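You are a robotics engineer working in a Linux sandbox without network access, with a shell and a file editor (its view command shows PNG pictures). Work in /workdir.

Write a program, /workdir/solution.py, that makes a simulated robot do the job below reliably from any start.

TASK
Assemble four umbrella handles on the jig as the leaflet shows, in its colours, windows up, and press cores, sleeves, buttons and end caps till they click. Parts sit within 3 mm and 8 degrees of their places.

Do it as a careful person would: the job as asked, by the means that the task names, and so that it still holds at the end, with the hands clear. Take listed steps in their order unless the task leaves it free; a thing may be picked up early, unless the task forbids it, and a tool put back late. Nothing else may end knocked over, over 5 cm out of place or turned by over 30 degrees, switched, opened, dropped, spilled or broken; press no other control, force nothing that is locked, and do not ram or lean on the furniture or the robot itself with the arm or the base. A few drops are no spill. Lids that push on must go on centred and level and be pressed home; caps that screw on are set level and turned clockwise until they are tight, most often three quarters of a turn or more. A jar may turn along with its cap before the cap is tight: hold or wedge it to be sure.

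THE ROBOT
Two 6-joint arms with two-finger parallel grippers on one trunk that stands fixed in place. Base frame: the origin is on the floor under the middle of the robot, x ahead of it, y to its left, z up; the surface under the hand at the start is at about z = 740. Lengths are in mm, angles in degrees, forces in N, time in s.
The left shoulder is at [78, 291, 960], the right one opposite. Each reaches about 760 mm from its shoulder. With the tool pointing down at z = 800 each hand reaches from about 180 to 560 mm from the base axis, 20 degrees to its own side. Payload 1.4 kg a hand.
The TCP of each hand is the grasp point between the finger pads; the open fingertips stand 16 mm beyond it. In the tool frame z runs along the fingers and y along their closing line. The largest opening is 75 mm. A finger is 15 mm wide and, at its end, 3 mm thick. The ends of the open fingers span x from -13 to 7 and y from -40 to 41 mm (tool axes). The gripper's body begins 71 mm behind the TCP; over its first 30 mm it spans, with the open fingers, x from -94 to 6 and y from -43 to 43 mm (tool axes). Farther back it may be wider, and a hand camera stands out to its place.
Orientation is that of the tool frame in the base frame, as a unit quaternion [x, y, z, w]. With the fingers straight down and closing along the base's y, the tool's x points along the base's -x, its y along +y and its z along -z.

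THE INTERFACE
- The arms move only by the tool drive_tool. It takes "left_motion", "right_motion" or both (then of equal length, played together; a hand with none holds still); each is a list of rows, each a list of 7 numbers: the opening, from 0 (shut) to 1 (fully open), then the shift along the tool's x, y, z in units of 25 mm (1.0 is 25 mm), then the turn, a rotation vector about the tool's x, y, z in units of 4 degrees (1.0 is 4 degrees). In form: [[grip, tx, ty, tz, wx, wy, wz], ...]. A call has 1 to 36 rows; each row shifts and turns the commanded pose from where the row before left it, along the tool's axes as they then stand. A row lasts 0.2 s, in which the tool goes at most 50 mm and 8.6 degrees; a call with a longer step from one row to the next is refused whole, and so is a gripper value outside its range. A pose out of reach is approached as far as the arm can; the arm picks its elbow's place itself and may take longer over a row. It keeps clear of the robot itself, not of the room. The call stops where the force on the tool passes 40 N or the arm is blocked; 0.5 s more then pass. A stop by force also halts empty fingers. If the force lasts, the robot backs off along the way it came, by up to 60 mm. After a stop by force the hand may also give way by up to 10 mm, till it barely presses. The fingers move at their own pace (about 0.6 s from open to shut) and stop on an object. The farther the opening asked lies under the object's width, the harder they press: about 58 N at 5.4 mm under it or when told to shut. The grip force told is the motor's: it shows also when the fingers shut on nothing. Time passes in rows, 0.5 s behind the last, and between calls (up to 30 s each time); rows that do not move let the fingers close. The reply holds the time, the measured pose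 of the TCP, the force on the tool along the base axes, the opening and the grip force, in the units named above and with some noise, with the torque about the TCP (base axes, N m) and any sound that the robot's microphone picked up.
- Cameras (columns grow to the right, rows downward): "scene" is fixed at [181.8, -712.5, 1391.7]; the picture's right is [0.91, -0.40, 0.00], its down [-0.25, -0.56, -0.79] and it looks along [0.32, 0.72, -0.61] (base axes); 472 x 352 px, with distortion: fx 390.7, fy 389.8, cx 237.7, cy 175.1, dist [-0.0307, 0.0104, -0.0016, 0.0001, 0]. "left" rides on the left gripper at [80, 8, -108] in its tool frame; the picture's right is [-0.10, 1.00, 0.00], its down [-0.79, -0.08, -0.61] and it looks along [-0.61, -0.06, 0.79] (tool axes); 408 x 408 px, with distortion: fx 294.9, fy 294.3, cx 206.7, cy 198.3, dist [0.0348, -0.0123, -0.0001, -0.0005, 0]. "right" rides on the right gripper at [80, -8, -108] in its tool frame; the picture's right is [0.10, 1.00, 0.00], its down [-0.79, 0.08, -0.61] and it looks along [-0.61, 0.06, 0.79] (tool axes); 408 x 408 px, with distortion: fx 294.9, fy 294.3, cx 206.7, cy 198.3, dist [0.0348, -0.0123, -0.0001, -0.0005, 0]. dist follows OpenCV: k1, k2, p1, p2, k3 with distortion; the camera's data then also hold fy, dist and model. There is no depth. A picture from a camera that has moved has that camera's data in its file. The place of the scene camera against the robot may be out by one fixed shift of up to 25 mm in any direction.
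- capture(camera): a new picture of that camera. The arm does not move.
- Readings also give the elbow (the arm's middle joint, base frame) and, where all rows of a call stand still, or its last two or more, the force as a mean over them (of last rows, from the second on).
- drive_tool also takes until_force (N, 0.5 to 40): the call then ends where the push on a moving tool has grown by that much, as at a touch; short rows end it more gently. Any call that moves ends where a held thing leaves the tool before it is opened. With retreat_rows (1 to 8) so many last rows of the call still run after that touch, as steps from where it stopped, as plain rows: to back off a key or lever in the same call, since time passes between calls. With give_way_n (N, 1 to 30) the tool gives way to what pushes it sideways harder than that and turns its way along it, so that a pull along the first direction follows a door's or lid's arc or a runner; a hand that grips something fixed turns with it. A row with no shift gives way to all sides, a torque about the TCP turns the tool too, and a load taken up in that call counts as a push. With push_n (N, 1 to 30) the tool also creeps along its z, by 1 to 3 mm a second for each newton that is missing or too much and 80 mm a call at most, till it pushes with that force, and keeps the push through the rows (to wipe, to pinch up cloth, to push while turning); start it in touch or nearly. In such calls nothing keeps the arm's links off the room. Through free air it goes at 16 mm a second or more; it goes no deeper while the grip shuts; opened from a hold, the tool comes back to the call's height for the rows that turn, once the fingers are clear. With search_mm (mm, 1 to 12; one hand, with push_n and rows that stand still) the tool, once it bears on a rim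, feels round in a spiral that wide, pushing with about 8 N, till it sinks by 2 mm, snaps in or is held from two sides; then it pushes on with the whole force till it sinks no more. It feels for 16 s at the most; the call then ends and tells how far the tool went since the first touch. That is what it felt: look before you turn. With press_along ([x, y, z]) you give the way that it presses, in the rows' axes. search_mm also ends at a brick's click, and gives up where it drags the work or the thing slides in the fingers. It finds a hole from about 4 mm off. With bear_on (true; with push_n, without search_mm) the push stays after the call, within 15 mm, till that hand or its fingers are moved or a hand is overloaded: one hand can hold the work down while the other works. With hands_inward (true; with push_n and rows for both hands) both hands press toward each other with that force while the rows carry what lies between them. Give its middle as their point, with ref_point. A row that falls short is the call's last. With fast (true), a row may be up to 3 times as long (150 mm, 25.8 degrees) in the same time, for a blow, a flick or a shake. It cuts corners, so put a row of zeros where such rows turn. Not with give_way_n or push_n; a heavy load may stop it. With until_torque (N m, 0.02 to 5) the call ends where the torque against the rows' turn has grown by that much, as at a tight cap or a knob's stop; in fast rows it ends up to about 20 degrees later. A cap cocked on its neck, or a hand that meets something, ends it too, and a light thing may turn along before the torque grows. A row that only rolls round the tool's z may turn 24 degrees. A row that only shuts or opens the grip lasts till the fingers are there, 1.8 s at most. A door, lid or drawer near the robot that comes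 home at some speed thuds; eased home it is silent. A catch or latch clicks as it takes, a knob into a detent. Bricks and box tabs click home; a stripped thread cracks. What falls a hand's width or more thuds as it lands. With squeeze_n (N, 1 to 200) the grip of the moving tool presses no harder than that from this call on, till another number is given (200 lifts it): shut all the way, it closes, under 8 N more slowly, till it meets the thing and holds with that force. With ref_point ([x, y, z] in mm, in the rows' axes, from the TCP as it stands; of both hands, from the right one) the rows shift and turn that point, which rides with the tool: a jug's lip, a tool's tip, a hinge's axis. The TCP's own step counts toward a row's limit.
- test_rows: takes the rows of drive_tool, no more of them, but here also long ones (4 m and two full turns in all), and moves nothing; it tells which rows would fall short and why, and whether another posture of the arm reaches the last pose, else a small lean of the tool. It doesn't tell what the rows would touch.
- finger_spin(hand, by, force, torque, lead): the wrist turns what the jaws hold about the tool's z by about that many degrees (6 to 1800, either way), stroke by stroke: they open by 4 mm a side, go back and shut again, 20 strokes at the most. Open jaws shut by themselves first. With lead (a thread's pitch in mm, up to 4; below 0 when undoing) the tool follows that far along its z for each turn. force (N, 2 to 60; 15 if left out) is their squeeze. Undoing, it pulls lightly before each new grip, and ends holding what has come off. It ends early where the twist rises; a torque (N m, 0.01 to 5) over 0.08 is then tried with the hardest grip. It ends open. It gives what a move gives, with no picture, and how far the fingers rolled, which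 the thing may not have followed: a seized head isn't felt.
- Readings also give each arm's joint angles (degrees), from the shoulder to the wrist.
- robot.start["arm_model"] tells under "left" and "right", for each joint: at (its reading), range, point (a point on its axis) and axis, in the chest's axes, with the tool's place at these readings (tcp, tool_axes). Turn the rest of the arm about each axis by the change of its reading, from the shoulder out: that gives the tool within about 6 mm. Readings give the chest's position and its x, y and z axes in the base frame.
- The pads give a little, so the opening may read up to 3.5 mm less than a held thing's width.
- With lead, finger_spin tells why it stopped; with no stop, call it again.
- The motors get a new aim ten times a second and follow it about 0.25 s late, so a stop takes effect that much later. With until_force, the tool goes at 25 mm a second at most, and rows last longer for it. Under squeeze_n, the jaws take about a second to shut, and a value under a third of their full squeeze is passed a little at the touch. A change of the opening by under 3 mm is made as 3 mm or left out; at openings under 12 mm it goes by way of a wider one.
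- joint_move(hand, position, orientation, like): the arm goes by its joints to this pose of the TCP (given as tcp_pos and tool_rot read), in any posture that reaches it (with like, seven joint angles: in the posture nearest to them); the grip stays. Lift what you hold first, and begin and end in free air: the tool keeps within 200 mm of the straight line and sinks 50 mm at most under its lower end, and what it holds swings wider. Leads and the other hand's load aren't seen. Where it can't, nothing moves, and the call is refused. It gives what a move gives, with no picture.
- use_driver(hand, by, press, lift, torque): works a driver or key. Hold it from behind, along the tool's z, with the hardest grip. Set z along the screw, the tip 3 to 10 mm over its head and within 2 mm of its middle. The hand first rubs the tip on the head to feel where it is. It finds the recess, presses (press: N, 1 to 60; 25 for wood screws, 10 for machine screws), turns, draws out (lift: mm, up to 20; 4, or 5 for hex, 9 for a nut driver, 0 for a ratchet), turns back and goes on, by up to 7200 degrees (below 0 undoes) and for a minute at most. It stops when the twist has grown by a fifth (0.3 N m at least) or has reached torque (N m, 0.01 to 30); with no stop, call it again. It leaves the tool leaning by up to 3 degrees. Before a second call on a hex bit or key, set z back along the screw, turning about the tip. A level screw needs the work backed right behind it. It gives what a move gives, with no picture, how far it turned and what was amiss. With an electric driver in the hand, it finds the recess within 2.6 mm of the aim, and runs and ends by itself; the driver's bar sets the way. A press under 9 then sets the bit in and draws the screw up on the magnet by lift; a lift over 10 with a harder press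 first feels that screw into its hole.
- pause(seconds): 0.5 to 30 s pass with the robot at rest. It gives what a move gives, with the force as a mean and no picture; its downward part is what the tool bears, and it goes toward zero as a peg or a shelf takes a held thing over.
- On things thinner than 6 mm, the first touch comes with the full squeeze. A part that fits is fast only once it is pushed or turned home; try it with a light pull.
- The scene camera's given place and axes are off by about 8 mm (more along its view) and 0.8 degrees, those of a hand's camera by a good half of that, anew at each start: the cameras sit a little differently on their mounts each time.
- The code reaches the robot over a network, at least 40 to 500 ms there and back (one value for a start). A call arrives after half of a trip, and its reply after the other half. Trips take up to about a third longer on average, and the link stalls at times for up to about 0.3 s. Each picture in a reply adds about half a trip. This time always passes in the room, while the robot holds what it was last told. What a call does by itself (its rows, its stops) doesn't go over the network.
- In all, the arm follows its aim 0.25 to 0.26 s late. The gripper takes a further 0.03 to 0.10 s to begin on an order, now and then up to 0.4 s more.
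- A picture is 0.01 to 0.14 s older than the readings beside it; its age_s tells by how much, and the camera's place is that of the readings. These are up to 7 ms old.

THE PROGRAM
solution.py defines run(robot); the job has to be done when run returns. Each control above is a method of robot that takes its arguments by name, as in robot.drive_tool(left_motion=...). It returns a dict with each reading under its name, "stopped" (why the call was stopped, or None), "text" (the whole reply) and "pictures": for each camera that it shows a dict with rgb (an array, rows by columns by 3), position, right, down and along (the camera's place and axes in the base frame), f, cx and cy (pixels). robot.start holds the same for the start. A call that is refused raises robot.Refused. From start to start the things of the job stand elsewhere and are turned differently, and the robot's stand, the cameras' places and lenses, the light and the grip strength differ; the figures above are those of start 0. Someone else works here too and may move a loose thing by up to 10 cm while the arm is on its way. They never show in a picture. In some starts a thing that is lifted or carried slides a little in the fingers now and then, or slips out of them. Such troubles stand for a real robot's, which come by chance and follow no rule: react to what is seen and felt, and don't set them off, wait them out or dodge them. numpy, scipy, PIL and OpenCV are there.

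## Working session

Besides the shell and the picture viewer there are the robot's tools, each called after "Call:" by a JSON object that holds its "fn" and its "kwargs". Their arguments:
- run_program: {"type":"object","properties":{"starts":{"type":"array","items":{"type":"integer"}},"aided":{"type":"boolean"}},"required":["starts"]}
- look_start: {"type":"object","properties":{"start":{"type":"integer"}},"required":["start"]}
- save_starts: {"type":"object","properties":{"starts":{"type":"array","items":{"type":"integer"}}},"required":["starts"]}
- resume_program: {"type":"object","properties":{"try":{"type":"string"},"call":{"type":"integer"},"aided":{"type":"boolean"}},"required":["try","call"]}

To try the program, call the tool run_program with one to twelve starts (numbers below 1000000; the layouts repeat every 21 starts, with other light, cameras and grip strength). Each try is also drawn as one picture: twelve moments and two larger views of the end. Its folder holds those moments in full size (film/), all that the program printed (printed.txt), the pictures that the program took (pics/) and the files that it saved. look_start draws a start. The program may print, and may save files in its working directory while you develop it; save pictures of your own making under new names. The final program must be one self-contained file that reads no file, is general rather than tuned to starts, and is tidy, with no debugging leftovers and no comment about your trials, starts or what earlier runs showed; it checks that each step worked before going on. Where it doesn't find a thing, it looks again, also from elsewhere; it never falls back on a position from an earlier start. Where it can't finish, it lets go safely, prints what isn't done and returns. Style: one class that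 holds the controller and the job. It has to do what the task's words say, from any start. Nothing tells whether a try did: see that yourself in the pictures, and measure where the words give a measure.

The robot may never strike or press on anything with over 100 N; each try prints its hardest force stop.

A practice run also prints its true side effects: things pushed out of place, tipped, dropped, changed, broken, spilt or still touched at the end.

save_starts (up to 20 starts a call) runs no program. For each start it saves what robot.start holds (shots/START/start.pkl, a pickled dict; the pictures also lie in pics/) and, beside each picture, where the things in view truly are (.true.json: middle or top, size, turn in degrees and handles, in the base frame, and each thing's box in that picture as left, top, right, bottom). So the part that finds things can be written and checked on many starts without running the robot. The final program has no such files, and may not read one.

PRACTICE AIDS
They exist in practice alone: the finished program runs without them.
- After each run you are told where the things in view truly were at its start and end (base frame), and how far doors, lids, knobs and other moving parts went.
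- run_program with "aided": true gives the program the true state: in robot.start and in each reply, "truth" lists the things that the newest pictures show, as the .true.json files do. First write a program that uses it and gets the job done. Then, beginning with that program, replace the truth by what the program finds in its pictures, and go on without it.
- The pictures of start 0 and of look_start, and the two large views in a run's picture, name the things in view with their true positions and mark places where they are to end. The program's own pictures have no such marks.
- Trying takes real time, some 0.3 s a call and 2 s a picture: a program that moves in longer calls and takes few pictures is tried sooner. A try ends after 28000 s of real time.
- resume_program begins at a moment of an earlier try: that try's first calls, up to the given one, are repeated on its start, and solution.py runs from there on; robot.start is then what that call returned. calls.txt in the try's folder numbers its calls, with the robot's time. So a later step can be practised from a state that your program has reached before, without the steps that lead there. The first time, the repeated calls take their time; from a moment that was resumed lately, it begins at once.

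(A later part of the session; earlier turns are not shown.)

```bash
cd /workdir && cat src/f_find.py src/g_plan.py
```

```text
    # ------------------------------------------------------------------------------ finding things

    def loose(self, kind=None, colour=None):
        return [thing for thing in self.things
                if thing.slot is None and kind in (None, thing.kind.name) and colour in (None, thing.colour)]

    def forget(self, things):
        self.things = [thing for thing in self.things if not any(thing is other for other in things)]

    def wanted(self, kind, colour):
        """How many parts of a kind and colour are neither on the jig nor known to lie anywhere."""
        return kind.colours.count(colour) - sum(thing.kind is kind and thing.colour == colour for thing in self.things)

    def surroundings(self, skip=None):
        """Everything known to stand on the table, but one thing."""
        return combine([(thing.pose, thing.kind.shape) for thing in self.loose() if thing is not skip]
                       + [(fixture.pose, fixture.shape) for fixture in self.fixtures] + [(self.jig, self.work)])

    def sweep(self):
        """Pictures of the whole table from both hands, each time from other places."""
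        views, (swing, twirl) = [], ((0, 0), (-4, -25), (-2, 20))[self.sweeps % 3]
        self.sweeps += 1
        for hand, arm in self.arms.items():
            arm.opening = 75.
            self.park(hand)
        for station in np.add(SWEEP, (0, swing, 0, 0, twirl)):
            self.drive({hand: [(inverse(hand, around(hand, *station))[0], 1.)] for hand in HANDS}, 1)
            views += [self.look(hand) for hand in HANDS]
        return views

    def viewpoints(self, place, count, hands=HANDS, skip=None):
        """A hand, and tool poses from which its camera sees a place from near by and from different sides."""
        scene, options = self.surroundings(skip), []
        poses = np.array([shift(*place) @ rotation @ shift(10 + .1 * back, 0, -105 - back) for rotation in OUTLOOKS for back in (0, 30)])
        poses = poses[apply(poses, hand_points(75))[..., 2].min(1) > SAFE_HEIGHT - 8]
        for hand in hands:
            lines = (poses @ self.arms[hand].camera)[:, :3, 3] - place
            costs = self.awkwardness(hand, poses) / 2 + ((np.degrees(np.arccos(unit(lines)[:, 2])) - 30) / 20) ** 2
            costs += norm(lines, axis=1) / 40 + self.chance.uniform(0, .6, len(poses))
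            for depth in (0, 6):
                costs += 5 * hidden(lines, scene.planes @ shift(*place + (0, 0, 3 - depth)), -.5)
            chosen, total = [], 0
            for _ in range(count):
                best = np.argmin(costs)
                chosen, total = chosen + [poses[best]] * int(np.isfinite(costs[best])), total + costs[best]
                costs += 8 * np.exp(-(norm(unit(lines) - unit(lines[best]), axis=1) / .4) ** 2)
            options.append((total, hand, chosen))
        return min(options, key=lambda option: option[0])[1:]

    def look_at(self, place, count=1, hands=HANDS, skip=None):
        hand, poses = self.viewpoints(place, count, hands, skip)
        self.make_room(hand)
        self.arms[hand].opening, views = 75., []
        for pose in poses:
            self.travel(hand, pose)
            views.append(self.look(hand))
            if self.sightings is None:
                self.sight_jig(views[-1], self.blockers(views[-1]))
        return views

    def calibrate(self, views):
        """Calibrates cameras and arms on the fingers and the jig; gives the further views that it took."""
        more = []
        for hand, side in zip(HANDS, (1, -1)):
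            own = [view for view in views if view.hand == hand]
            self.calibrate_camera(hand, own[:7])
            self.balance_colours(hand, own)
            sights = 0
            for x, y in ((-15, 60), (-15, -20), (-60, 20), (50, 60), (-15, 130), (-100, 60)):
                for view in self.look_at(apply(self.jig, (x, side * y, 0)), 2, [hand]) if sights < 4 else []:
                    sights += self.sight_jig(view) if sights else self.find_jig(view)
                    more.append(view)
            if not sights and not any(self.find_jig(view) for view in own[::-1]):
                raise RuntimeError('the jig is not to be seen')
        return more

    def survey(self):
        """Finds all the parts that are not yet on the jig."""
        views = self.sweep()
        if self.sightings is not None:
            views += self.calibrate(views)
        for x, y in ((45, 110), (45, 0), (45, -110), (-25, -80), (-25, 80)):
            for view in self.look_at(apply(self.jig, (x, y, -32))):
                if self.sightings is not None:
                    self.sight_jig(view)
                views.append(view)
        for view in views if self.sightings is not None else []:
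            self.place_view(view)
        self.sightings = None
        self.take_stock(views)

    def take_stock(self, views):
        self.forget(self.loose())
        self.map_table(views)
        for kind in sorted(self.kinds.values(), key=lambda kind: -kind.area[1] - 1000 * kind.round):
            for colour in dict.fromkeys(kind.colours):
                self.things += self.spot(views, kind, colour, self.wanted(kind, colour), .3)

    def inspect(self, thing):
        """Looks closely at where a thing should be; tells whether it lies there or near by, and forgets it if not."""
        self.forget([thing])
        for _ in range(3):
            place = thing.pose[:3, 3]
            views = self.look_at(place, 2)
            for fixture in self.fixtures:
                if views and len(fixture.shape.edges) and (np.abs(apply(inv(fixture.pose), place)) < (65, 145, 30)).all():
                    fixture.pose = (self.find_tray(views[:1], fixture.pose) or fixture).pose
            for found in self.spot(views, thing.kind, thing.colour, 1, .3, place):
                symmetries = [np.eye(4)] if thing.kind.round else thing.kind.grasps.symmetries
                pose = max((found.pose @ symmetry for symmetry in symmetries), key=lambda pose: np.trace(inv(thing.pose) @ pose))
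                confirmed = thing.score > .42 and norm(untwist(inv(thing.pose) @ pose)) < 25
                if thing.kind.name in ('core', 'sleeve'):
                    on_holder = pose[2, 3] > TABLE + thing.kind.rests[0][2, 3] + 5
                    pose = find_roll(thing.kind.shape, pose, views, 0 if confirmed or on_holder else 170)
                thing.pose, thing.score, thing.doubt = pose, found.score, upright_doubt(pose, (3, 3, 1.7), (2, 2, 4))
                if found.score > (.42 if confirmed else .55):
                    self.things.append(thing)
                    return True
        self.blanks.append(thing)
        return False

    def map_table(self, views):
        """Works out where the table is bare, and where the holders and the leaflet stand."""
        votes = {name: np.zeros(CELLS.shape[:2]) for name in ('seen', 'table', 'wood', 'white')}
        for view in views:
            pixels, seen = in_sight(view, CELLS)
            tones = sample(view.tone, pixels)
            for name in votes:
                votes[name] += seen if name == 'seen' else seen & painted(tones, name)
        self.bare = cv2.morphologyEx(np.uint8(votes['table'] > .35 * votes['seen']), cv2.MORPH_OPEN, np.ones((5, 5)))
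        self.top = cv2.convexHull(np.float32(CELLS[self.bare > 0, :2]))
        self.wall = self.top[..., 1].max() + 5
        wood = (votes['wood'] > .5 * votes['seen']) & (votes['seen'] > 1)
        behind = (apply(inv(self.jig), CELLS)[..., 0] > 50) & (votes['table'] < 1) & (votes['white'] > .5 * votes['seen'])
        self.wood, self.fixtures, trays = CELLS[wood], [], []
        for mask, rise in ((wood, (0, 0, 10)), (behind, (100, 0, 280))):
            count, labels = cv2.connectedComponents(cv2.morphologyEx(np.uint8(mask), cv2.MORPH_OPEN, np.ones((3, 3))))
            for cells in (CELLS[labels == label, :2] for label in range(1, count)):
                if len(cells) > 120:
                    centre, size, angle = cv2.minAreaRect(np.float32(cells))
                    pose = shift(*centre, TABLE + 10) @ turn('z', angle + 90 * (size[0] > size[1]))
                    foot = np.insert(cv2.convexHull(np.float32(cells))[:, 0], 2, TABLE, axis=1)
                    foot = foot if len(foot) < 9 else np.insert(cv2.boxPoints((centre, size, angle)), 2, TABLE, axis=1)
                    trays.append(abs(min(size) - 86) < 9 and self.find_tray(views, pose))
                    self.fixtures.append(Record(pose=np.eye(4), shape=plain([np.vstack([foot, foot + rise])])))
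        if any(trays):
            best = np.argmax([tray.quality if tray else 0 for tray in trays])
            self.fixtures[best] = trays[best]

    @staticmethod
    def find_tray(views, guess):
        """The holder with two rails if it stands near a pose, else None."""
        model, doubt = tray_shape(), spread([4, 4, 2], [.5, .5, 2])
        near = sorted(views, key=lambda view: np.abs(apply(inv(view.pose), guess[:3, 3]) - (0, -40, 200)) @ (1, 1, .5))[:2]
        fits = [(fit(sharpen(view), model, inv(view.pose) @ guess @ turn('z', flip), doubt, reach=12, widths=(4, 3, 2, 1.4, 1)), view)
                for view in near for flip in (0, 180)]
        result, view = max(fits, key=lambda pair: pair[0].quality * pair[0].support ** .2)
        return Record(pose=view.pose @ result.pose, shape=model, quality=result.quality) if result.quality > .6 else None

    def floor(self, kind, place):
        """The height of what a part would lie on at a place; a round part hides most of its holder."""
        if kind.round:
            return TABLE + 10 * (np.sum(norm((self.wood - place)[:, :2], axis=1) < 55) > 40)
        heights = TABLE + np.arange(0, 26.)
        ground = combine([(fixture.pose, fixture.shape) for fixture in self.fixtures] + [(self.jig, PLATE)])
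        return heights[distance(np.c_[np.tile(place[:2], (len(heights), 1)), heights - .5], ground) <= 0].max()

    def spot(self, views, kind, colour, count, least, near=None):
        """Up to so many parts of a kind and colour that these views show with at least some score, the likeliest first."""
        scene, masks, groups, things = self.surroundings(), [patches(view, colour) for view in views] * (count > 0), [], []
        if kind.name == 'core':
            masks = [cv2.morphologyEx(np.uint8(mask), cv2.MORPH_CLOSE, np.ones((5, 5))) > 0 for mask in masks]
        level, size = apply(kind.rests[0], kind.middle)[2], np.sqrt(kind.area[1])

        def exposed(view, place):
            points = apply(inv(view.pose), [place + (0, 0, 4)])
            return in_sight(view, place)[1] and not hidden(points, scene.planes @ view.pose, -1)[0]

        def votes(group):
            place = group[0].place
            return len(group) - sum(exposed(view, place) and not cv2.getRectSubPix(np.uint8(mask), (17, 17), in_sight(view, place)[0]).any()
                                    for view, mask in zip(views, masks))

        found = [blob for view, mask in zip(views, masks) for blob in blobs(view, mask, TABLE + 5 + level, *kind.area)]
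        for blob in sorted(found, key=lambda blob: blob.range):
            blob.floor = self.floor(kind, blob.place)
            blob.place = on_level(blob.view, blob.pixel, blob.floor + level)[0]
            inside = cv2.pointPolygonTest(self.top, tuple(blob.place[:2]), True) > 4
            if inside and (near is None or norm(blob.place - near) < 130) and exposed(blob.view, blob.place):
                group = next((group for group in groups if norm(group[0].place - blob.place) < 9 + size / 4), None)
                if group is None:
                    groups.append([blob])
                elif all(other.view is not blob.view for other in group):
                    group.append(blob)
        for vote, group in sorted(((votes(group), group) for group in groups), key=lambda pair: -pair[0])[:2 * count + 5]:
            if vote > 0:
                score, pose = identify(kind, group[:3], group[0].floor, kind.rests + kind.leaning * int(group[0].floor > TABLE + 9))
                score += .025 * min(vote - 3, 2) - (0 if near is None else min(norm((pose[:3, 3] - near)[:2]) / 200, .2))
                score -= .15 * sum(near is None and blank.kind is kind and norm((blank.pose - pose)[:3, 3]) < 15 for blank in self.blanks)
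                things.append(Record(kind=kind, colour=colour, pose=pose, slot=None, sides=None, moves=0, score=score,
                                     doubt=upright_doubt(pose, (3, 3, 1.7), (2, 2, 4))))
        chosen = []
        for thing in sorted(things, key=lambda thing: -thing.score):
            if thing.score > least and all(norm((thing.pose - other.pose)[:3, 3]) > .6 * size for other in chosen + self.loose(kind.name)):
                chosen.append(thing)
        return chosen[:count]

    # ------------------------------------------------------------------------------ choosing grasps

    def seat(self, kind, slot, back=0.):
        return self.jig @ shift(y=PEGS[slot]) @ shift(*(kind.seat - back * kind.way))

    def way_up(self, hand, poses):
        """How the tool leaves poses, for each mm of height: between the fingers, as steeply as the arm's reach lets it."""
        upright = self.angles(hand, shift(z=55) @ poses)[1] > -1
        ways = np.where(upright[..., None], (0, 0, 1) - poses[..., :3, 1] * poses[..., 2:3, 1], -poses[..., :3, 2])
        return ways / np.maximum(ways[..., 2:], .4)

    def crowding(self, hand, poses, openings, scene):
        """The cost of how near to other things the hand comes at poses and on its way down to them."""
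        points = hand_points(openings) @ np.swapaxes(poses[:, :3, :3], 1, 2) + poses[:, None, :3, 3]
        gaps = distance(points + np.multiply.outer((0, 11, 24), self.way_up(hand, poses)[:, None]), scene)
        worst = (gaps - np.minimum(.05 * (16 - SKIN[:, 2]), 5)).min((0, 2))
        return np.where(worst < -2, np.inf, .3 * np.maximum(0, 3.5 - worst) ** 2 + 6 * np.maximum(0, -worst))

    def awkwardness(self, hand, poses):
        """The cost of tool poses for an arm: near its limits, the trunk or the room's wall, or leaning sideways."""
        low = (poses[..., 2, :] @ BULGES).min(-1) < TABLE + 5
        costs, possible = np.full(low.shape, np.inf), ~low & (poses[..., 2, 2] < -.4) & (np.abs(poses[..., 2, 1]) < .62)
        poses = poses[possible]
        backed = [self.angles(hand, pose)[1] for pose in (poses, shift(z=45) @ poses, poses @ shift(z=-50))]
        room = np.minimum(backed[0], np.maximum(backed[1] + 4, backed[2] + 2))
        camera, body = poses @ (80, 0, -108, 1), poses @ (-38, 0, -53, 1)
        gaps = [norm(np.maximum(centre[:, [0, 2]] - TRUNK_EDGE, 0), axis=1) - radius for centre, radius in ((camera, 29), (body, 77))]
        wrist = (poses @ (-44, 0, -240, 1))[:, :2]
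        forearm = wrist + 135 * unit(wrist - base_of(hand)[:2, 3])
        gaps += [self.wall + 8 - y for y in (forearm[:, 1], camera[:, 1] + 45, body[:, 1] + 75)]
        gap = np.min(gaps + [norm(camera[:, :2] - base_of(hand)[:2, 3], axis=1) - 95], axis=0)
        cost = (np.maximum(14 - room, 0) / 8) ** 2 + (np.maximum(30 - gap, 0) / 10) ** 2 + (poses[:, 2, 1] / .33) ** 2
        costs[possible] = np.where((room < 1) | (gap < 8), np.inf, cost)
        return costs

    def distrust(self, poses):
        """The cost of tool poses that are like those of grasps which came to nothing."""
        return sum(8 * np.exp(-(((poses - failure)[:, :3] / (.4, .4, .4, 15)) ** 2).sum((1, 2))) for failure in self.failures)

    def blindness(self, hand, poses, place):
        """The cost of tool poses from which the jig's wall hides a place."""
        wall = self.work.planes[:1] @ inv(self.jig) @ shift(*place)
        return 2 * hidden((poses @ self.arms[hand].camera)[:, :3, 3] - place, wall, 0)

    def weakness(self, hand, kind, poses):
        """The cost of tool poses in which the wrist could hardly press a part home."""
        axes = self.axes(kind)
        return np.array([max(0, 31 - self.strongest(hand, joints, axes, .3) @ axes[0]) / 2 for joints in self.angles(hand, poses)[0]])

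    def plan(self, thing, grasps, targets, extra=0.):
        """The cheapest of some grasps that takes a thing to one of the target poses, or None."""
        scene, best, limit = self.surroundings(thing), None, 60.
        for hand, symmetry in product(HANDS, grasps.symmetries[:thing.sides]):
            start = thing.pose @ symmetry
            poses = start @ grasps.poses
            costs = grasps.costs + self.awkwardness(hand, poses) + self.distrust(poses) + self.blindness(hand, poses, start[:3, 3])
            if grasps is self.kinds['cap'].fitting:
                costs += self.weakness(hand, thing.kind, targets[0] @ grasps.poses)
            for batch in np.array_split(np.argsort(costs), len(costs) // 200 + 1):
                batch = batch[costs[batch] + np.min(extra) < limit]
                if not len(batch):
                    break
                crowding = np.array([self.crowding(hand, poses[batch], grasps.widths[batch] + play, scene) + (14 - play) / 5
                                     for play in (14, 8)])
                for cost, narrow, number in sorted(zip(costs[batch] + crowding.min(0), crowding.argmin(0), batch)):
                    if cost + np.min(extra) >= limit:
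                        break
                    ends, width = targets @ grasps.poses[number], grasps.widths[number]
                    totals = cost + self.awkwardness(hand, ends) + extra
                    rows = np.argsort(totals)[:3]
                    if totals[rows[0]] < limit:
                        total = (totals[rows] + self.crowding(hand, shift(z=4) @ ends[rows], width + 8, scene)).min()
                        if total < limit:
                            limit, best = total - .1, Record(cost=total, hand=hand, symmetry=symmetry, start=start, width=width,
                                                             grasp=grasps.poses[number], opening=width + 14 - 6 * narrow)
        return best

    def in_the_way(self, place, margin=0.):
        """Whether a place is where the handles will be, or behind them."""
        x, y, _ = apply(inv(self.jig), place)
        return -122 - margin < x < 140 and abs(y) < 160 + margin

    def shortlist(self, places, rest, grasps, goals, extra):
        """The best poses for a part that lies so at one of some places, with the cost of taking it on to a goal."""
        poses = np.array([shift(*place[:2], TABLE) @ turn('z', yaw) @ rest for place in places for yaw in range(-180, 180, 15)])
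        onward = np.full(len(poses), 30.)
        for hand, symmetry in product(HANDS, grasps.symmetries[:4]):
            heights = (rest @ symmetry @ grasps.poses)[:, 2]
            usable = np.flatnonzero((heights[:, 2] < -.62) & (np.abs(heights[:, 1]) < .4) & (heights @ (0, 0, 16, 1) > 3)
                                    & ((heights @ BULGES).min(1) > 5))
            costs = grasps.costs[usable] + (self.awkwardness(hand, goals[:, None] @ grasps.poses[usable]) + extra[:, None]).min(0)
            for cost, number in sorted(zip(costs, usable))[:6]:
                if cost < onward.min() + 3:
                    onward = np.minimum(onward, cost + self.awkwardness(hand, poses @ symmetry @ grasps.poses[number]))
        best = np.argsort(onward + self.chance.uniform(0, 2, len(poses)))[:150]
        return poses[best], onward[best]

    def stopovers(self, thing, slot):
        """Poses on the bare table for a thing, and the cost of going on from each: upright ones, then ones as it lies now.

        A round part that has rolled is turned back by steps, and a button that lies upside down is put on its side first.
        """
        kind, scene = thing.kind, self.surroundings(thing)
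        room = 3 * cv2.distanceTransform(np.pad(self.bare, 1), cv2.DIST_L2, 3)[1:-1, 1:-1]
        need = 26 + .45 * np.sqrt(kind.area[1])
        ring = need * np.vstack([arc(0, radius, count=12)[:, [1, 2, 0]] for radius in (.3, .65, 1)])
        places = [place for place in CELLS[:150:9, ::9][room[:150:9, ::9] > .7 * need]
                  if not self.in_the_way(place, need - 15) and distance(place + ring, scene).min() > 4]
        if not places:
            raise RuntimeError('there is no room on the table')
        poses, onward = self.shortlist(places, kind.rests[0], kind.fitting, self.seat(kind, slot, kind.short)[None], np.zeros(1))
        targets = np.vstack([poses @ inv(kind.rests[0]) @ tilt for tilt in kind.tilts])
        extra = np.concatenate([onward] + [onward + 3] * (len(kind.tilts) - 1))
        rest = grounded(kind.shape, frame(thing.pose[:3, :3]))
        upright = max((rest @ symmetry)[2, 2] for symmetry in kind.grasps.symmetries[:thing.sides])
        if kind.round and upright < .8:
            roll = np.degrees(np.arctan2(rest[2, 1], rest[2, 2]))
            return (poses @ turn('x', roll - 38 * np.sign(roll)), onward), None
        if kind.round or upright > .95:
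            return (targets, extra), (poses @ turn('x', 180 * (rest[2, 2] < 0)), onward)
        if upright < -.9:
            side, tipped = (grounded(kind.shape, turn('x', angle)) for angle in (90, 110))
            targets, extra = self.shortlist(places, side, kind.grasps, targets[::5], extra[::5])
            targets = targets @ inv(side) @ tipped
        poses, onward = self.shortlist(places, rest, kind.grasps, targets[::5], extra[::5])
        return (np.vstack([targets, poses]), np.r_[extra, onward + 5]), (poses, onward + 5)

    def plan_stopover(self, thing, slot):
        """The best way to put a thing down elsewhere: a plan or None, with its targets and their costs."""
        square, rough = self.stopovers(thing, slot)
        options = [(self.plan(thing, thing.kind.grasps, *square), *square)]
        if not thing.kind.round and not (options[0][0] and options[0][0].cost < rough[1].min() + 9):
            grasps = grasp_set(rough_grasps(thing.kind.shape, thing.pose), [np.eye(4)])
            options.append((self.plan(thing, grasps, *rough), *rough))
        return min(options, key=lambda option: option[0].cost if option[0] else np.inf)
```

```bash
cd /workdir && cat src/h_handle.py src/i_job.py
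```

```text
    # ------------------------------------------------------------------------------ taking and putting down

    def blockers(self, view, skip=None):
        """The planes of the held part and of the loose things near the camera, in its frame."""
        arm, planes = self.arms[view.hand], [np.zeros((0, 20, 4))]
        for thing in self.loose():
            pose = inv(arm.camera) @ arm.grip if thing is arm.held else inv(view.pose) @ thing.pose
            if thing is not skip and norm(pose[:3, 3]) < 260:
                planes.append(thing.kind.shape.planes @ inv(pose))
        return np.vstack(planes)

    def locate(self, thing, view):
        """Corrects a thing's pose by a view, unless it is hidden there; tells whether the view agrees with it."""
        self.sight_jig(view, self.blockers(view))
        guess, doubt = inv(view.pose) @ thing.pose, thing.doubt + spread(.7, .3)
        blockers = self.surroundings(thing).planes @ shift(z=2.5) @ view.pose
        seen, unhidden = (len(visible(view, guess, thing.kind.shape, planes)[0]) for planes in (blockers, None))
        if seen < max(12, .55 * unhidden):
            return True
        reach = min(30, 2.5 * np.sqrt(np.trace(doubt[:3, :3])) * view.lens['f'] / guess[2, 3])
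        result = measure(sharpen(view, *thing.kind.contrast), thing.kind, thing.pose, doubt, blockers=blockers, reach=reach)
        if result.quality > .25:
            thing.pose, thing.doubt = result.place, result.doubt
        return result.quality > .25

    def feel_floor(self, thing, view):
        """Lowers the open fingers till they stand beside a flat part, which tells its height better than a picture."""
        self.move(view.hand, [shift(z=-13) @ self.tool(view.hand)], FEELING)
        rise = self.lowest(view.hand, self.tool(view.hand)) + thing.kind.rests[0][2, 3] - thing.pose[2, 3]
        sight = (thing.pose - view.pose)[:3, 3]
        if -5.5 < rise < 4:
            thing.pose = shift(*sight * rise / sight[2]) @ thing.pose
        return rise

    def note_grip(self, hand, thing, grasp):
        """Works out how a part sits in the fingers that have just shut on it and squared it."""
        arm = self.arms[hand]
        grip = inv(self.tool(hand)) @ thing.pose
        if thing.kind.round:
            axis = grip[:3, 0]
            correction = np.cross(axis, unit(axis * (1, 0, 1)))
            turns = np.diag([.7, 1., .7]) ** 2
        else:
            correction = np.cross(grip[:3, :3] @ grasp[:3, 1], (0, 1, 0))
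            turns = np.diag([.8, 1.5, .8]) ** 2
        grip[:3, :3] = cv2.Rodrigues(correction)[0] @ grip[:3, :3]
        grip[1, 3] = inv(grasp)[1, 3]
        doubt, back = spread([1.2, .35, 1.2], 0), adjoint(frame(grip[:3, :3].T))
        doubt[3:, 3:] = turns
        arm.held, arm.grip, arm.grip_quality = thing, grip, .6
        arm.first_grip, arm.grip_doubt = grip, back @ doubt @ back.T

    def check_grip(self, view):
        """Corrects where the held part sits in the fingers, also after a slide."""
        arm = self.arms[view.hand]
        if arm.gap < 4:
            raise RuntimeError('the %s has slipped out of the fingers' % arm.held.kind.name)
        kind, guess = arm.held.kind, inv(arm.camera) @ arm.first_grip
        sharp = sharpen(view, *kind.contrast)
        result = fit(sharp, kind.shape, guess, arm.grip_doubt, widths=(2.5, 2, 1.4, 1, 1), start=inv(arm.camera) @ arm.grip)
        if result.quality < .8 * arm.grip_quality:
            back = adjoint(frame(arm.grip[:3, :3].T))
            slid = fit(sharp, kind.shape, guess, back @ spread([3, .5, 3], [1.5, 7, 1.5]) @ back.T + 4 * arm.grip_doubt,
                       reach=16, widths=(4, 3, 2, 1.4, 1, 1))
            shares = [coloured(view, option.pose, kind.patch, arm.held.colour) for option in (result, slid)]
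            if slid.quality > result.quality + .12 and shares[1] > shares[0] - .02:
                result, arm.first_grip = slid, arm.camera @ slid.pose
                arm.grip_doubt = arm.grip_doubt + spread(.5, .5)
        arm.grip, arm.grip_quality = arm.camera @ result.pose, (arm.grip_quality + result.quality) / 2
        if kind.name in ('core', 'sleeve') and arm.grip[2, 0] < .63:
            self.check_roll(arm, sharp)
        return result.quality

    @staticmethod
    def check_roll(arm, view):
        """Corrects the roll of a held core or sleeve if its slot or window clearly shows elsewhere than it should."""
        rolls = np.arange(-54, 55, 3)
        scores = mark_scores(view, arm.held.kind.shape, inv(arm.camera) @ arm.grip, rolls)
        if scores.max() > 1.3 * scores[np.abs(rolls) < 2].max(initial=0) + 4:
            roll = turn('x', rolls[np.argmax(scores)])
            arm.grip, arm.first_grip, arm.held.pose = arm.grip @ roll, arm.first_grip @ roll, arm.held.pose @ roll

    def pick(self, thing, plan, exact):
        """Takes a part; for an exact grasp the fingers have to find it as wide as it should be."""
        hand, arm, back = plan.hand, self.arms[plan.hand], adjoint(inv(plan.symmetry))
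        thing.pose, thing.doubt = plan.start, back @ thing.doubt @ back.T
        self.failures.append(plan.start @ plan.grasp)
        self.make_room(hand)
        arm.opening = min(75, plan.width + 30)
        up = self.way_up(hand, plan.start @ plan.grasp)
        self.travel(hand, shift(*55 * up) @ thing.pose @ plan.grasp)
        for height, opening, pace in ((26, arm.opening, .4), (4, plan.opening, .2)):
            if not self.locate(thing, self.look(hand)):
                raise RuntimeError('the %s is not where it was seen' % thing.kind.name)
            arm.opening = opening
            self.move(hand, [shift(*height * up) @ thing.pose @ plan.grasp], pace)
        view = self.look(hand)
        self.locate(thing, view)
        if exact and thing.kind.name == 'button':
            self.feel_floor(thing, view)
        floor = apply(thing.pose, np.vstack(thing.kind.shape.solids))[:, 2].min()
        hover = np.clip(floor + 3 - self.lowest(hand, thing.pose @ plan.grasp), 0, 4)
        if self.settle(hand, shift(*hover * up) @ thing.pose @ plan.grasp, (1.2, 1, .8, 2.5, 2.5, 2.5)) > 7:
            raise RuntimeError('the fingers do not get round the ' + thing.kind.name)
        if hover > .7:
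            self.move(hand, [shift(*-hover * up) @ self.tool(hand)], FEELING)
        gap = self.set_fingers(hand, 0)
        if gap < 4 or exact and not -3.5 < gap - plan.width < 1.2:
            self.set_fingers(hand, plan.opening)
            raise RuntimeError('the fingers missed the ' + thing.kind.name)
        self.note_grip(hand, thing, plan.grasp)
        self.move(hand, [shift(*way) @ self.tool(hand) for way in ((0, 0, 7), 35 * up)], .3)
        self.check_grip(self.look(hand))
        self.failures.pop()

    def let_go(self, hand):
        """Opens the fingers a little and lifts them off the part."""
        arm = self.arms[hand]
        thing, arm.held = arm.held, None
        thing.pose = self.tool(hand) @ arm.grip
        self.drive({hand: [(self.neutral(hand), 1.)]})
        self.set_fingers(hand, arm.gap + 9)
        arm.opening += 8 * thing.kind.round
        self.move(hand, [shift(*30 * self.way_up(hand, self.tool(hand))) @ self.tool(hand)], .3)

    def put_down(self, hand, targets, extra):
        """Puts the held part down at the best of some poses, or else where it came from."""
        arm = self.arms[hand]
        scene, poses = self.surroundings(arm.held), np.vstack([targets, [arm.held.pose]]) @ inv(arm.grip)
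        costs = np.r_[self.awkwardness(hand, poses[:-1]) + extra, 50]
        best = np.argsort(costs)[:15]
        goal = poses[best[np.argmin(costs[best] + np.minimum(self.crowding(hand, shift(z=1) @ poses[best], arm.gap + 9, scene), 15))]]
        self.travel(hand, shift(z=20) @ goal)
        self.move(hand, [shift(z=6) @ goal], .2)
        self.settle(hand, shift(z=5) @ goal, (3, 3, 3, 3, 3, 4), tries=2)
        self.move(hand, [shift(z=-4) @ goal], FEELING)
        self.let_go(hand)

    # ------------------------------------------------------------------------------ fitting

    def sight(self, hand):
        """Measures the held part and the jig in one picture."""
        view = self.look(hand)
        self.check_grip(view)
        self.sight_jig(view, self.blockers(view))

    def offset(self, hand, slot):
        """How far the held part's nose is before its place at the seat, and how far to each side."""
        arm = self.arms[hand]
        kind = arm.held.kind
        nose = apply(inv(self.seat(kind, slot)) @ self.tool(hand) @ arm.grip, kind.way * kind.nose) - kind.way * kind.nose
        return -nose @ kind.way, nose[kind.way == 0]

    def aim(self, hand, slot, back, aside=(0, 0)):
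        """The tool's pose that has the held part so far before its seat."""
        arm, place = self.arms[hand], np.zeros(3)
        place[arm.held.kind.way == 0] = aside
        return self.seat(arm.held.kind, slot, back) @ shift(*place) @ inv(arm.grip)

    def axes(self, kind):
        """The way a kind of part goes in, and the two directions across it."""
        return np.array([kind.way, *np.eye(3)[kind.way == 0]]) @ self.jig[:3, :3].T

    def slide(self, hand, slot, goal):
        """Moves the tool slowly toward a pose; gives how far before its seat the held part then is."""
        self.move(hand, [goal], FEELING)
        return self.offset(hand, slot)[0]

    def tap(self, hand, slot):
        """Moves the held part straight on till a little beyond where it meets its mate."""
        kind = self.arms[hand].held.kind
        length = self.offset(hand, slot)[0] - kind.entry + 5
        return self.slide(hand, slot, shift(*self.axes(kind)[0] * length) @ self.tool(hand))

    def note_touch(self, hand, excess):
        """The held part touched so much sooner than expected, so it sits that much farther along the camera's line of sight."""
        arm = self.arms[hand]
        sight, way = (arm.grip - arm.camera)[:3, 3], self.axes(arm.held.kind)[0] @ self.tool(hand)[:3, :3]
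        arm.first_grip = arm.grip = shift(*sight * np.clip(excess, -3, 3) / (sight @ way)) @ arm.grip
        arm.grip_doubt = spread(.15, .7)

    def enter(self, hand, slot, belief):
        """Feels the held part into its mate, each time where that is likeliest after the misses so far."""
        arm = self.arms[hand]
        kind = arm.held.kind

        def passes(aside):
            return 1 / (1 + (norm((ASIDES - aside[..., None, :]) / kind.play, axis=-1) / .9) ** 6)

        nose, rim, drift = shift(*kind.way * kind.nose), kind.entry, np.array([.6 * (kind.name == 'catch'), 0])
        for attempt in range(12):
            aside = ASIDES[np.argmax(passes(ASIDES) @ belief)]
            self.move(hand, [self.aim(hand, slot, rim + 3, aside - drift)], .15)
            for _ in range(1 + (attempt == 0)):
                self.sight(hand)
                goal = self.aim(hand, slot, rim + 2, aside - drift)
                self.settle(hand, goal @ arm.grip @ nose, kind.tolerance, arm.grip @ nose, 4)
            places = [self.offset(hand, slot)[1]]
            left = self.tap(hand, slot)
            places.append(self.offset(hand, slot)[1])
            rim = np.clip(left, rim, kind.entry + 2.5 * kind.round)
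            inside = max(kind.inside, rim - 3.2)
            if left > inside or kind.name == 'button':
                self.nudge(hand, self.axes(kind), 2.2, 1.3)
            if kind.round and inside < self.offset(hand, slot)[0] < rim - .8:
                self.nudge(hand, self.axes(kind), 4.5, 3)
            if self.offset(hand, slot)[0] < inside:
                return aside
            drift = np.clip(drift + .35 * (places[1] - aside), -3, 3)
            belief *= np.prod(1 - .5 * passes(np.array([places[1], self.offset(hand, slot)[1]])), axis=0)
            if kind.name == 'catch' and attempt == 0:
                self.note_touch(hand, .7 * (left - kind.entry))
        raise RuntimeError('the %s does not go in' % kind.name)

    def advance(self, hand, slot, aside):
        """Slides the held part on as far as it goes, a sleeve riding high over the catch; tells whether it is at its seat."""
        kind, left, stalls = self.arms[hand].held.kind, self.offset(hand, slot)[0], 0
        while left > kind.short + 2.5 and stalls < (5 if left > kind.short + 4 else 1):
            place = aside + np.array([.8 * (0, 0, 1, -1, 0)[stalls], kind.lift * (1 + .6 * stalls) * (left > 4)])
            before, left = left, self.slide(hand, slot, self.aim(hand, slot, max(left - 8, kind.short - 2), place))
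            if left > max(before - 2, kind.short + 2.5):
                self.nudge(hand, self.axes(kind), 2.5 + .5 * stalls, 1.5 + 1.5 * stalls)
                left = self.offset(hand, slot)[0]
            if left > max(before - 1.5, kind.short + 2.5):
                stalls += 1
                if kind.lift and left > 4:
                    left = min(left, self.slide(hand, slot, self.aim(hand, slot, left + 3, place + (0, 1))))
        return left < kind.short + 6

    def press_harder(self, hand):
        """Takes a core or sleeve on its mate anew, with the fingers leaning more along it to spare the wrist, and presses again."""
        arm = self.arms[hand]
        kind, pose = arm.held.kind, self.tool(hand) @ arm.grip
        lean = np.degrees(np.arcsin(self.tool(hand)[:3, 2] @ pose[:3, 0]))
        pitches = np.arange(lean + 6, 57, 3)
        if kind.name == 'cap' or not len(pitches):
            return False
        pivot = self.tool(hand) @ inv(PAD)
        tools = np.array([pivot @ turn('y', lean - pitch) @ PAD for pitch in pitches])
        costs = self.awkwardness(hand, tools) + self.crowding(hand, tools, arm.gap + 12, self.surroundings(arm.held)) - pitches / 5
        if np.isinf(costs.min()):
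            return False
        self.set_fingers(hand, arm.gap + 12)
        self.move(hand, [tools[np.argmin(costs)]], .2)
        self.settle(hand, tools[np.argmin(costs)], (1.5, 1, 1.5, 3, 3, 3), tries=3)
        self.set_fingers(hand, 0)
        arm.first_grip = arm.grip = inv(self.tool(hand)) @ pose
        arm.grip_quality = 0.
        return self.press(hand, self.axes(kind))

    def mount(self, hand, slot):
        """Puts the held part in its place and sees that it is home."""
        thing = self.arms[hand].held
        kind, clicks = thing.kind, self.clicks
        self.travel(hand, shift(z=12) @ self.aim(hand, slot, kind.clear))
        self.sight(hand)
        if kind.round:
            self.move(hand, [self.aim(hand, slot, kind.clear)], .3)
        self.move(hand, [self.aim(hand, slot, kind.entry + 9, (-12 * (kind.name == 'button'), 0))], .25)
        self.sight(hand)
        belief = (1 + ((ASIDES - kind.aside) ** 2).sum(1) / 2) ** -2.5
        if kind.name == 'button':
            self.move(hand, [self.aim(hand, slot, kind.entry + 3, (-12, 0))], .2)
            self.note_touch(hand, self.tap(hand, slot) - kind.entry)
            self.slide(hand, slot, shift(z=4) @ self.tool(hand))
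            self.enter(hand, slot, belief)
            self.let_go(hand)
            if not self.persist(partial(self.press_button, hand, thing, slot, clicks), 2):
                self.turn_over(thing, slot)
            return
        for _ in range(3):
            if self.advance(hand, slot, self.enter(hand, slot, belief)):
                if kind.name == 'catch':
                    self.let_go(hand)
                    self.check_catch(hand, thing, slot)
                    return
                if self.clicks > clicks or self.press(hand, self.axes(kind)) or self.press_harder(hand):
                    self.note_fitted(thing, slot)
                    self.let_go(hand)
                    return
        raise RuntimeError('the %s does not go home' % kind.name)

    def poke(self, hand, place):
        """Shuts the fingers and sets their tips on a place from above."""
        self.set_fingers(hand, 0)
        pose = pinch(frame(self.tool(hand)[:3, :3]), place)
        self.move(hand, [shift(z=5) @ pose], .25)
        self.settle(hand, shift(z=4) @ pose, (1.5, 1, 2, 4, 4, 6), tries=3)
        self.move(hand, [shift(z=-9) @ self.tool(hand)], FEELING)

    def press_button(self, hand, thing, slot, clicks):
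        """Presses a button that lies in its window with the fingertips; tells whether it has clicked."""
        if self.clicks == clicks:
            view = self.look(hand)
            self.sight_jig(view, self.blockers(view))
            self.poke(hand, apply(self.seat(thing.kind, slot), (0, 0, 5.5)))
            self.nudge(hand, self.axes(thing.kind), 4, 2)
            self.press(hand, self.axes(thing.kind))
            self.move(hand, [shift(*30 * self.way_up(hand, self.tool(hand))) @ self.tool(hand)], .3)
            self.set_fingers(hand, 40)
        if self.clicks > clicks:
            self.note_fitted(thing, slot)
        return self.clicks > clicks

    def turn_over(self, thing, slot):
        """Takes out a button that won't click.  Its faces look alike, so only this shows that it lies upside down."""
        thing.pose, thing.doubt, thing.sides = self.seat(thing.kind, slot, 1) @ turn('x', 180), spread(1.5, 3), 2
        self.persist(partial(self.shift_aside, thing, slot), 3)

    def note_fitted(self, thing, slot):
        thing.slot, model = slot, plain(thing.kind.shape.solids) if thing.kind.name == 'catch' else thing.kind.shape
        self.work = combine([(np.eye(4), self.work), (shift(y=PEGS[slot]) @ shift(*thing.kind.seat), model)])

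    def check_catch(self, hand, thing, slot):
        """Looks whether a catch has dropped to its seat, and taps it down if it stands too high."""
        for _ in range(3):
            view, seat = self.look(hand), self.seat(thing.kind, slot)
            self.sight_jig(view, thing.kind.shape.planes @ inv(inv(view.pose) @ seat))
            sharp, core = sharpen(view, *thing.kind.contrast), self.work.planes @ inv(inv(view.pose) @ self.jig)
            result = max((fit(sharp, thing.kind.shape, inv(view.pose) @ self.seat(thing.kind, slot, height), spread([.5, .7, 1.5], 2), core)
                          for height in (0, 3, 6, 9, 12)), key=lambda result: result.quality)
            height = apply(inv(self.seat(thing.kind, slot)), (view.pose @ result.pose)[:3, 3])[2]
            if coloured(view, result.pose, thing.kind.patch[-1:], 'beige') < .25:
                raise RuntimeError('the catch is not in its slot')
            if height < 2.5:
                self.note_fitted(thing, slot)
                return
            self.poke(hand, apply(seat, (0, 0, height + 12)))
            for above, pace in ((10, FEELING), (42, .3)):
                self.move(hand, [pinch(frame(self.tool(hand)[:3, :3]), apply(seat, (0, 0, above)))], pace)
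            self.set_fingers(hand, 40)
        raise RuntimeError('the catch does not go down')

    # ------------------------------------------------------------------------------ the job

    def shift_aside(self, thing, slot, direct=None):
        """Puts a thing upright on the bare table, unless taking it straight to the jig is easier; tells whether it did."""
        plan, targets, extra = self.plan_stopover(thing, slot)
        if direct and (plan is None or direct.cost < plan.cost + 4 + 5 * thing.moves):
            return False
        if plan is None:
            raise RuntimeError('no hand can take the ' + thing.kind.name)
        self.pick(thing, plan, False)
        self.put_down(plan.hand, targets, extra)
        thing.moves += 1
        return True

    def recover(self):
        """Puts down what a hand holds, and lifts both hands clear."""
        for hand, arm in self.arms.items():
            if arm.held and (arm.held.slot is not None or self.set_fingers(hand, 0) < 4):
                arm.held.pose, arm.held = frame(None, np.r_[self.tool(hand)[:2, 3], TABLE + 10]), None
            if arm.held:
                slot = min(range(4), key=lambda slot: norm(self.offset(hand, slot)[1]))
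                left, aside = self.offset(hand, slot)
                if left < arm.held.kind.clear and norm(aside) < 15:
                    self.move(hand, [self.aim(hand, slot, arm.held.kind.clear, aside)], .2)
                self.put_down(hand, *self.stopovers(arm.held, slot)[0])
            self.move(hand, [self.above(hand, self.tool(hand))], .4)

    def persist(self, step, tries):
        """Repeats a step till it reports that it is done, recovering after each trouble; tells whether it got done."""
        for _ in range(tries):
            try:
                if step():
                    return True
            except (RuntimeError, self.robot.Refused) as trouble:
                print('Trying again:', trouble)
                for _ in range(3):
                    with suppress(RuntimeError, self.robot.Refused):
                        self.recover()
                        break
                else:
                    raise
        return False

    def complete(self):
        """Whether every part is on the jig or known to lie somewhere."""
        return not any(self.wanted(kind, colour) for kind in self.kinds.values() for colour in kind.colours)

    def find_all(self):
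        self.survey()
        for thing in self.loose():
            if thing.score < .6:
                self.inspect(thing)
        return self.complete()

    def clear_jig(self):
        """Moves away the catches and buttons that the handles would cover or screen."""
        for thing in self.loose('catch') + self.loose('button'):
            if self.in_the_way(thing.pose[:3, 3]):
                if not self.inspect(thing):
                    self.find_all()
                    return False
                if self.in_the_way(thing.pose[:3, 3]):
                    nearest = np.argmin(np.abs(PEGS - apply(inv(self.jig), thing.pose[:3, 3])[1]))
                    self.shift_aside(thing, nearest if thing.kind.name == 'catch' else BUTTONS.index(thing.colour))
        return not any(self.in_the_way(thing.pose[:3, 3]) for thing in self.loose('catch') + self.loose('button'))

    def fitted(self, kind, slot):
        return any(thing.kind is kind and thing.slot == slot for thing in self.things)

    def fit_part(self, kind, slot):
        """One go at getting a part onto the jig; tells whether it is there."""
        if self.fitted(kind, slot):
            return True
        if not self.loose(kind.name, kind.colours[slot]):
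            self.survey()
        target = self.seat(kind, slot, kind.short)[None]

        def effort(thing):
            plan = self.plan(thing, kind.fitting, target)
            return plan.cost if plan else 50 + norm((thing.pose - target[0])[:3, 3])

        things = self.loose(kind.name, kind.colours[slot])
        thing = min(things, key=effort, default=None)
        if thing and self.inspect(thing):
            plan = self.plan(thing, kind.fitting, target)
            if plan and plan.cost < 4 or not self.shift_aside(thing, slot, plan):
                self.pick(thing, plan, True)
                self.mount(plan.hand, slot)
        return self.fitted(kind, slot)

    def assemble(self):
        """Does each step of the leaflet for all four handles before the next, and says what is left undone."""
        slots = list(range(4))
        try:
            self.persist(self.find_all, 3)
            for kind in self.kinds.values():
                if kind.name in ('core', 'sleeve'):
                    self.persist(self.clear_jig, 8)
                for slot in slots[:]:
                    if not self.persist(partial(self.fit_part, kind, slot), 14):
                        slots.remove(slot)
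            for hand in HANDS:
                self.persist(lambda: self.park(hand) or True, 2)
        except (RuntimeError, self.robot.Refused) as trouble:
            print('Stopped:', trouble)
        missing = ['%s of handle %d' % (kind.name, slot + 1) for kind in self.kinds.values() for slot in range(4) if not self.fitted(kind, slot)]
        print('Not done: ' + ', '.join(missing) if missing else 'All four handles are assembled.')


def run(robot):
    Assembler(robot).assemble()
```

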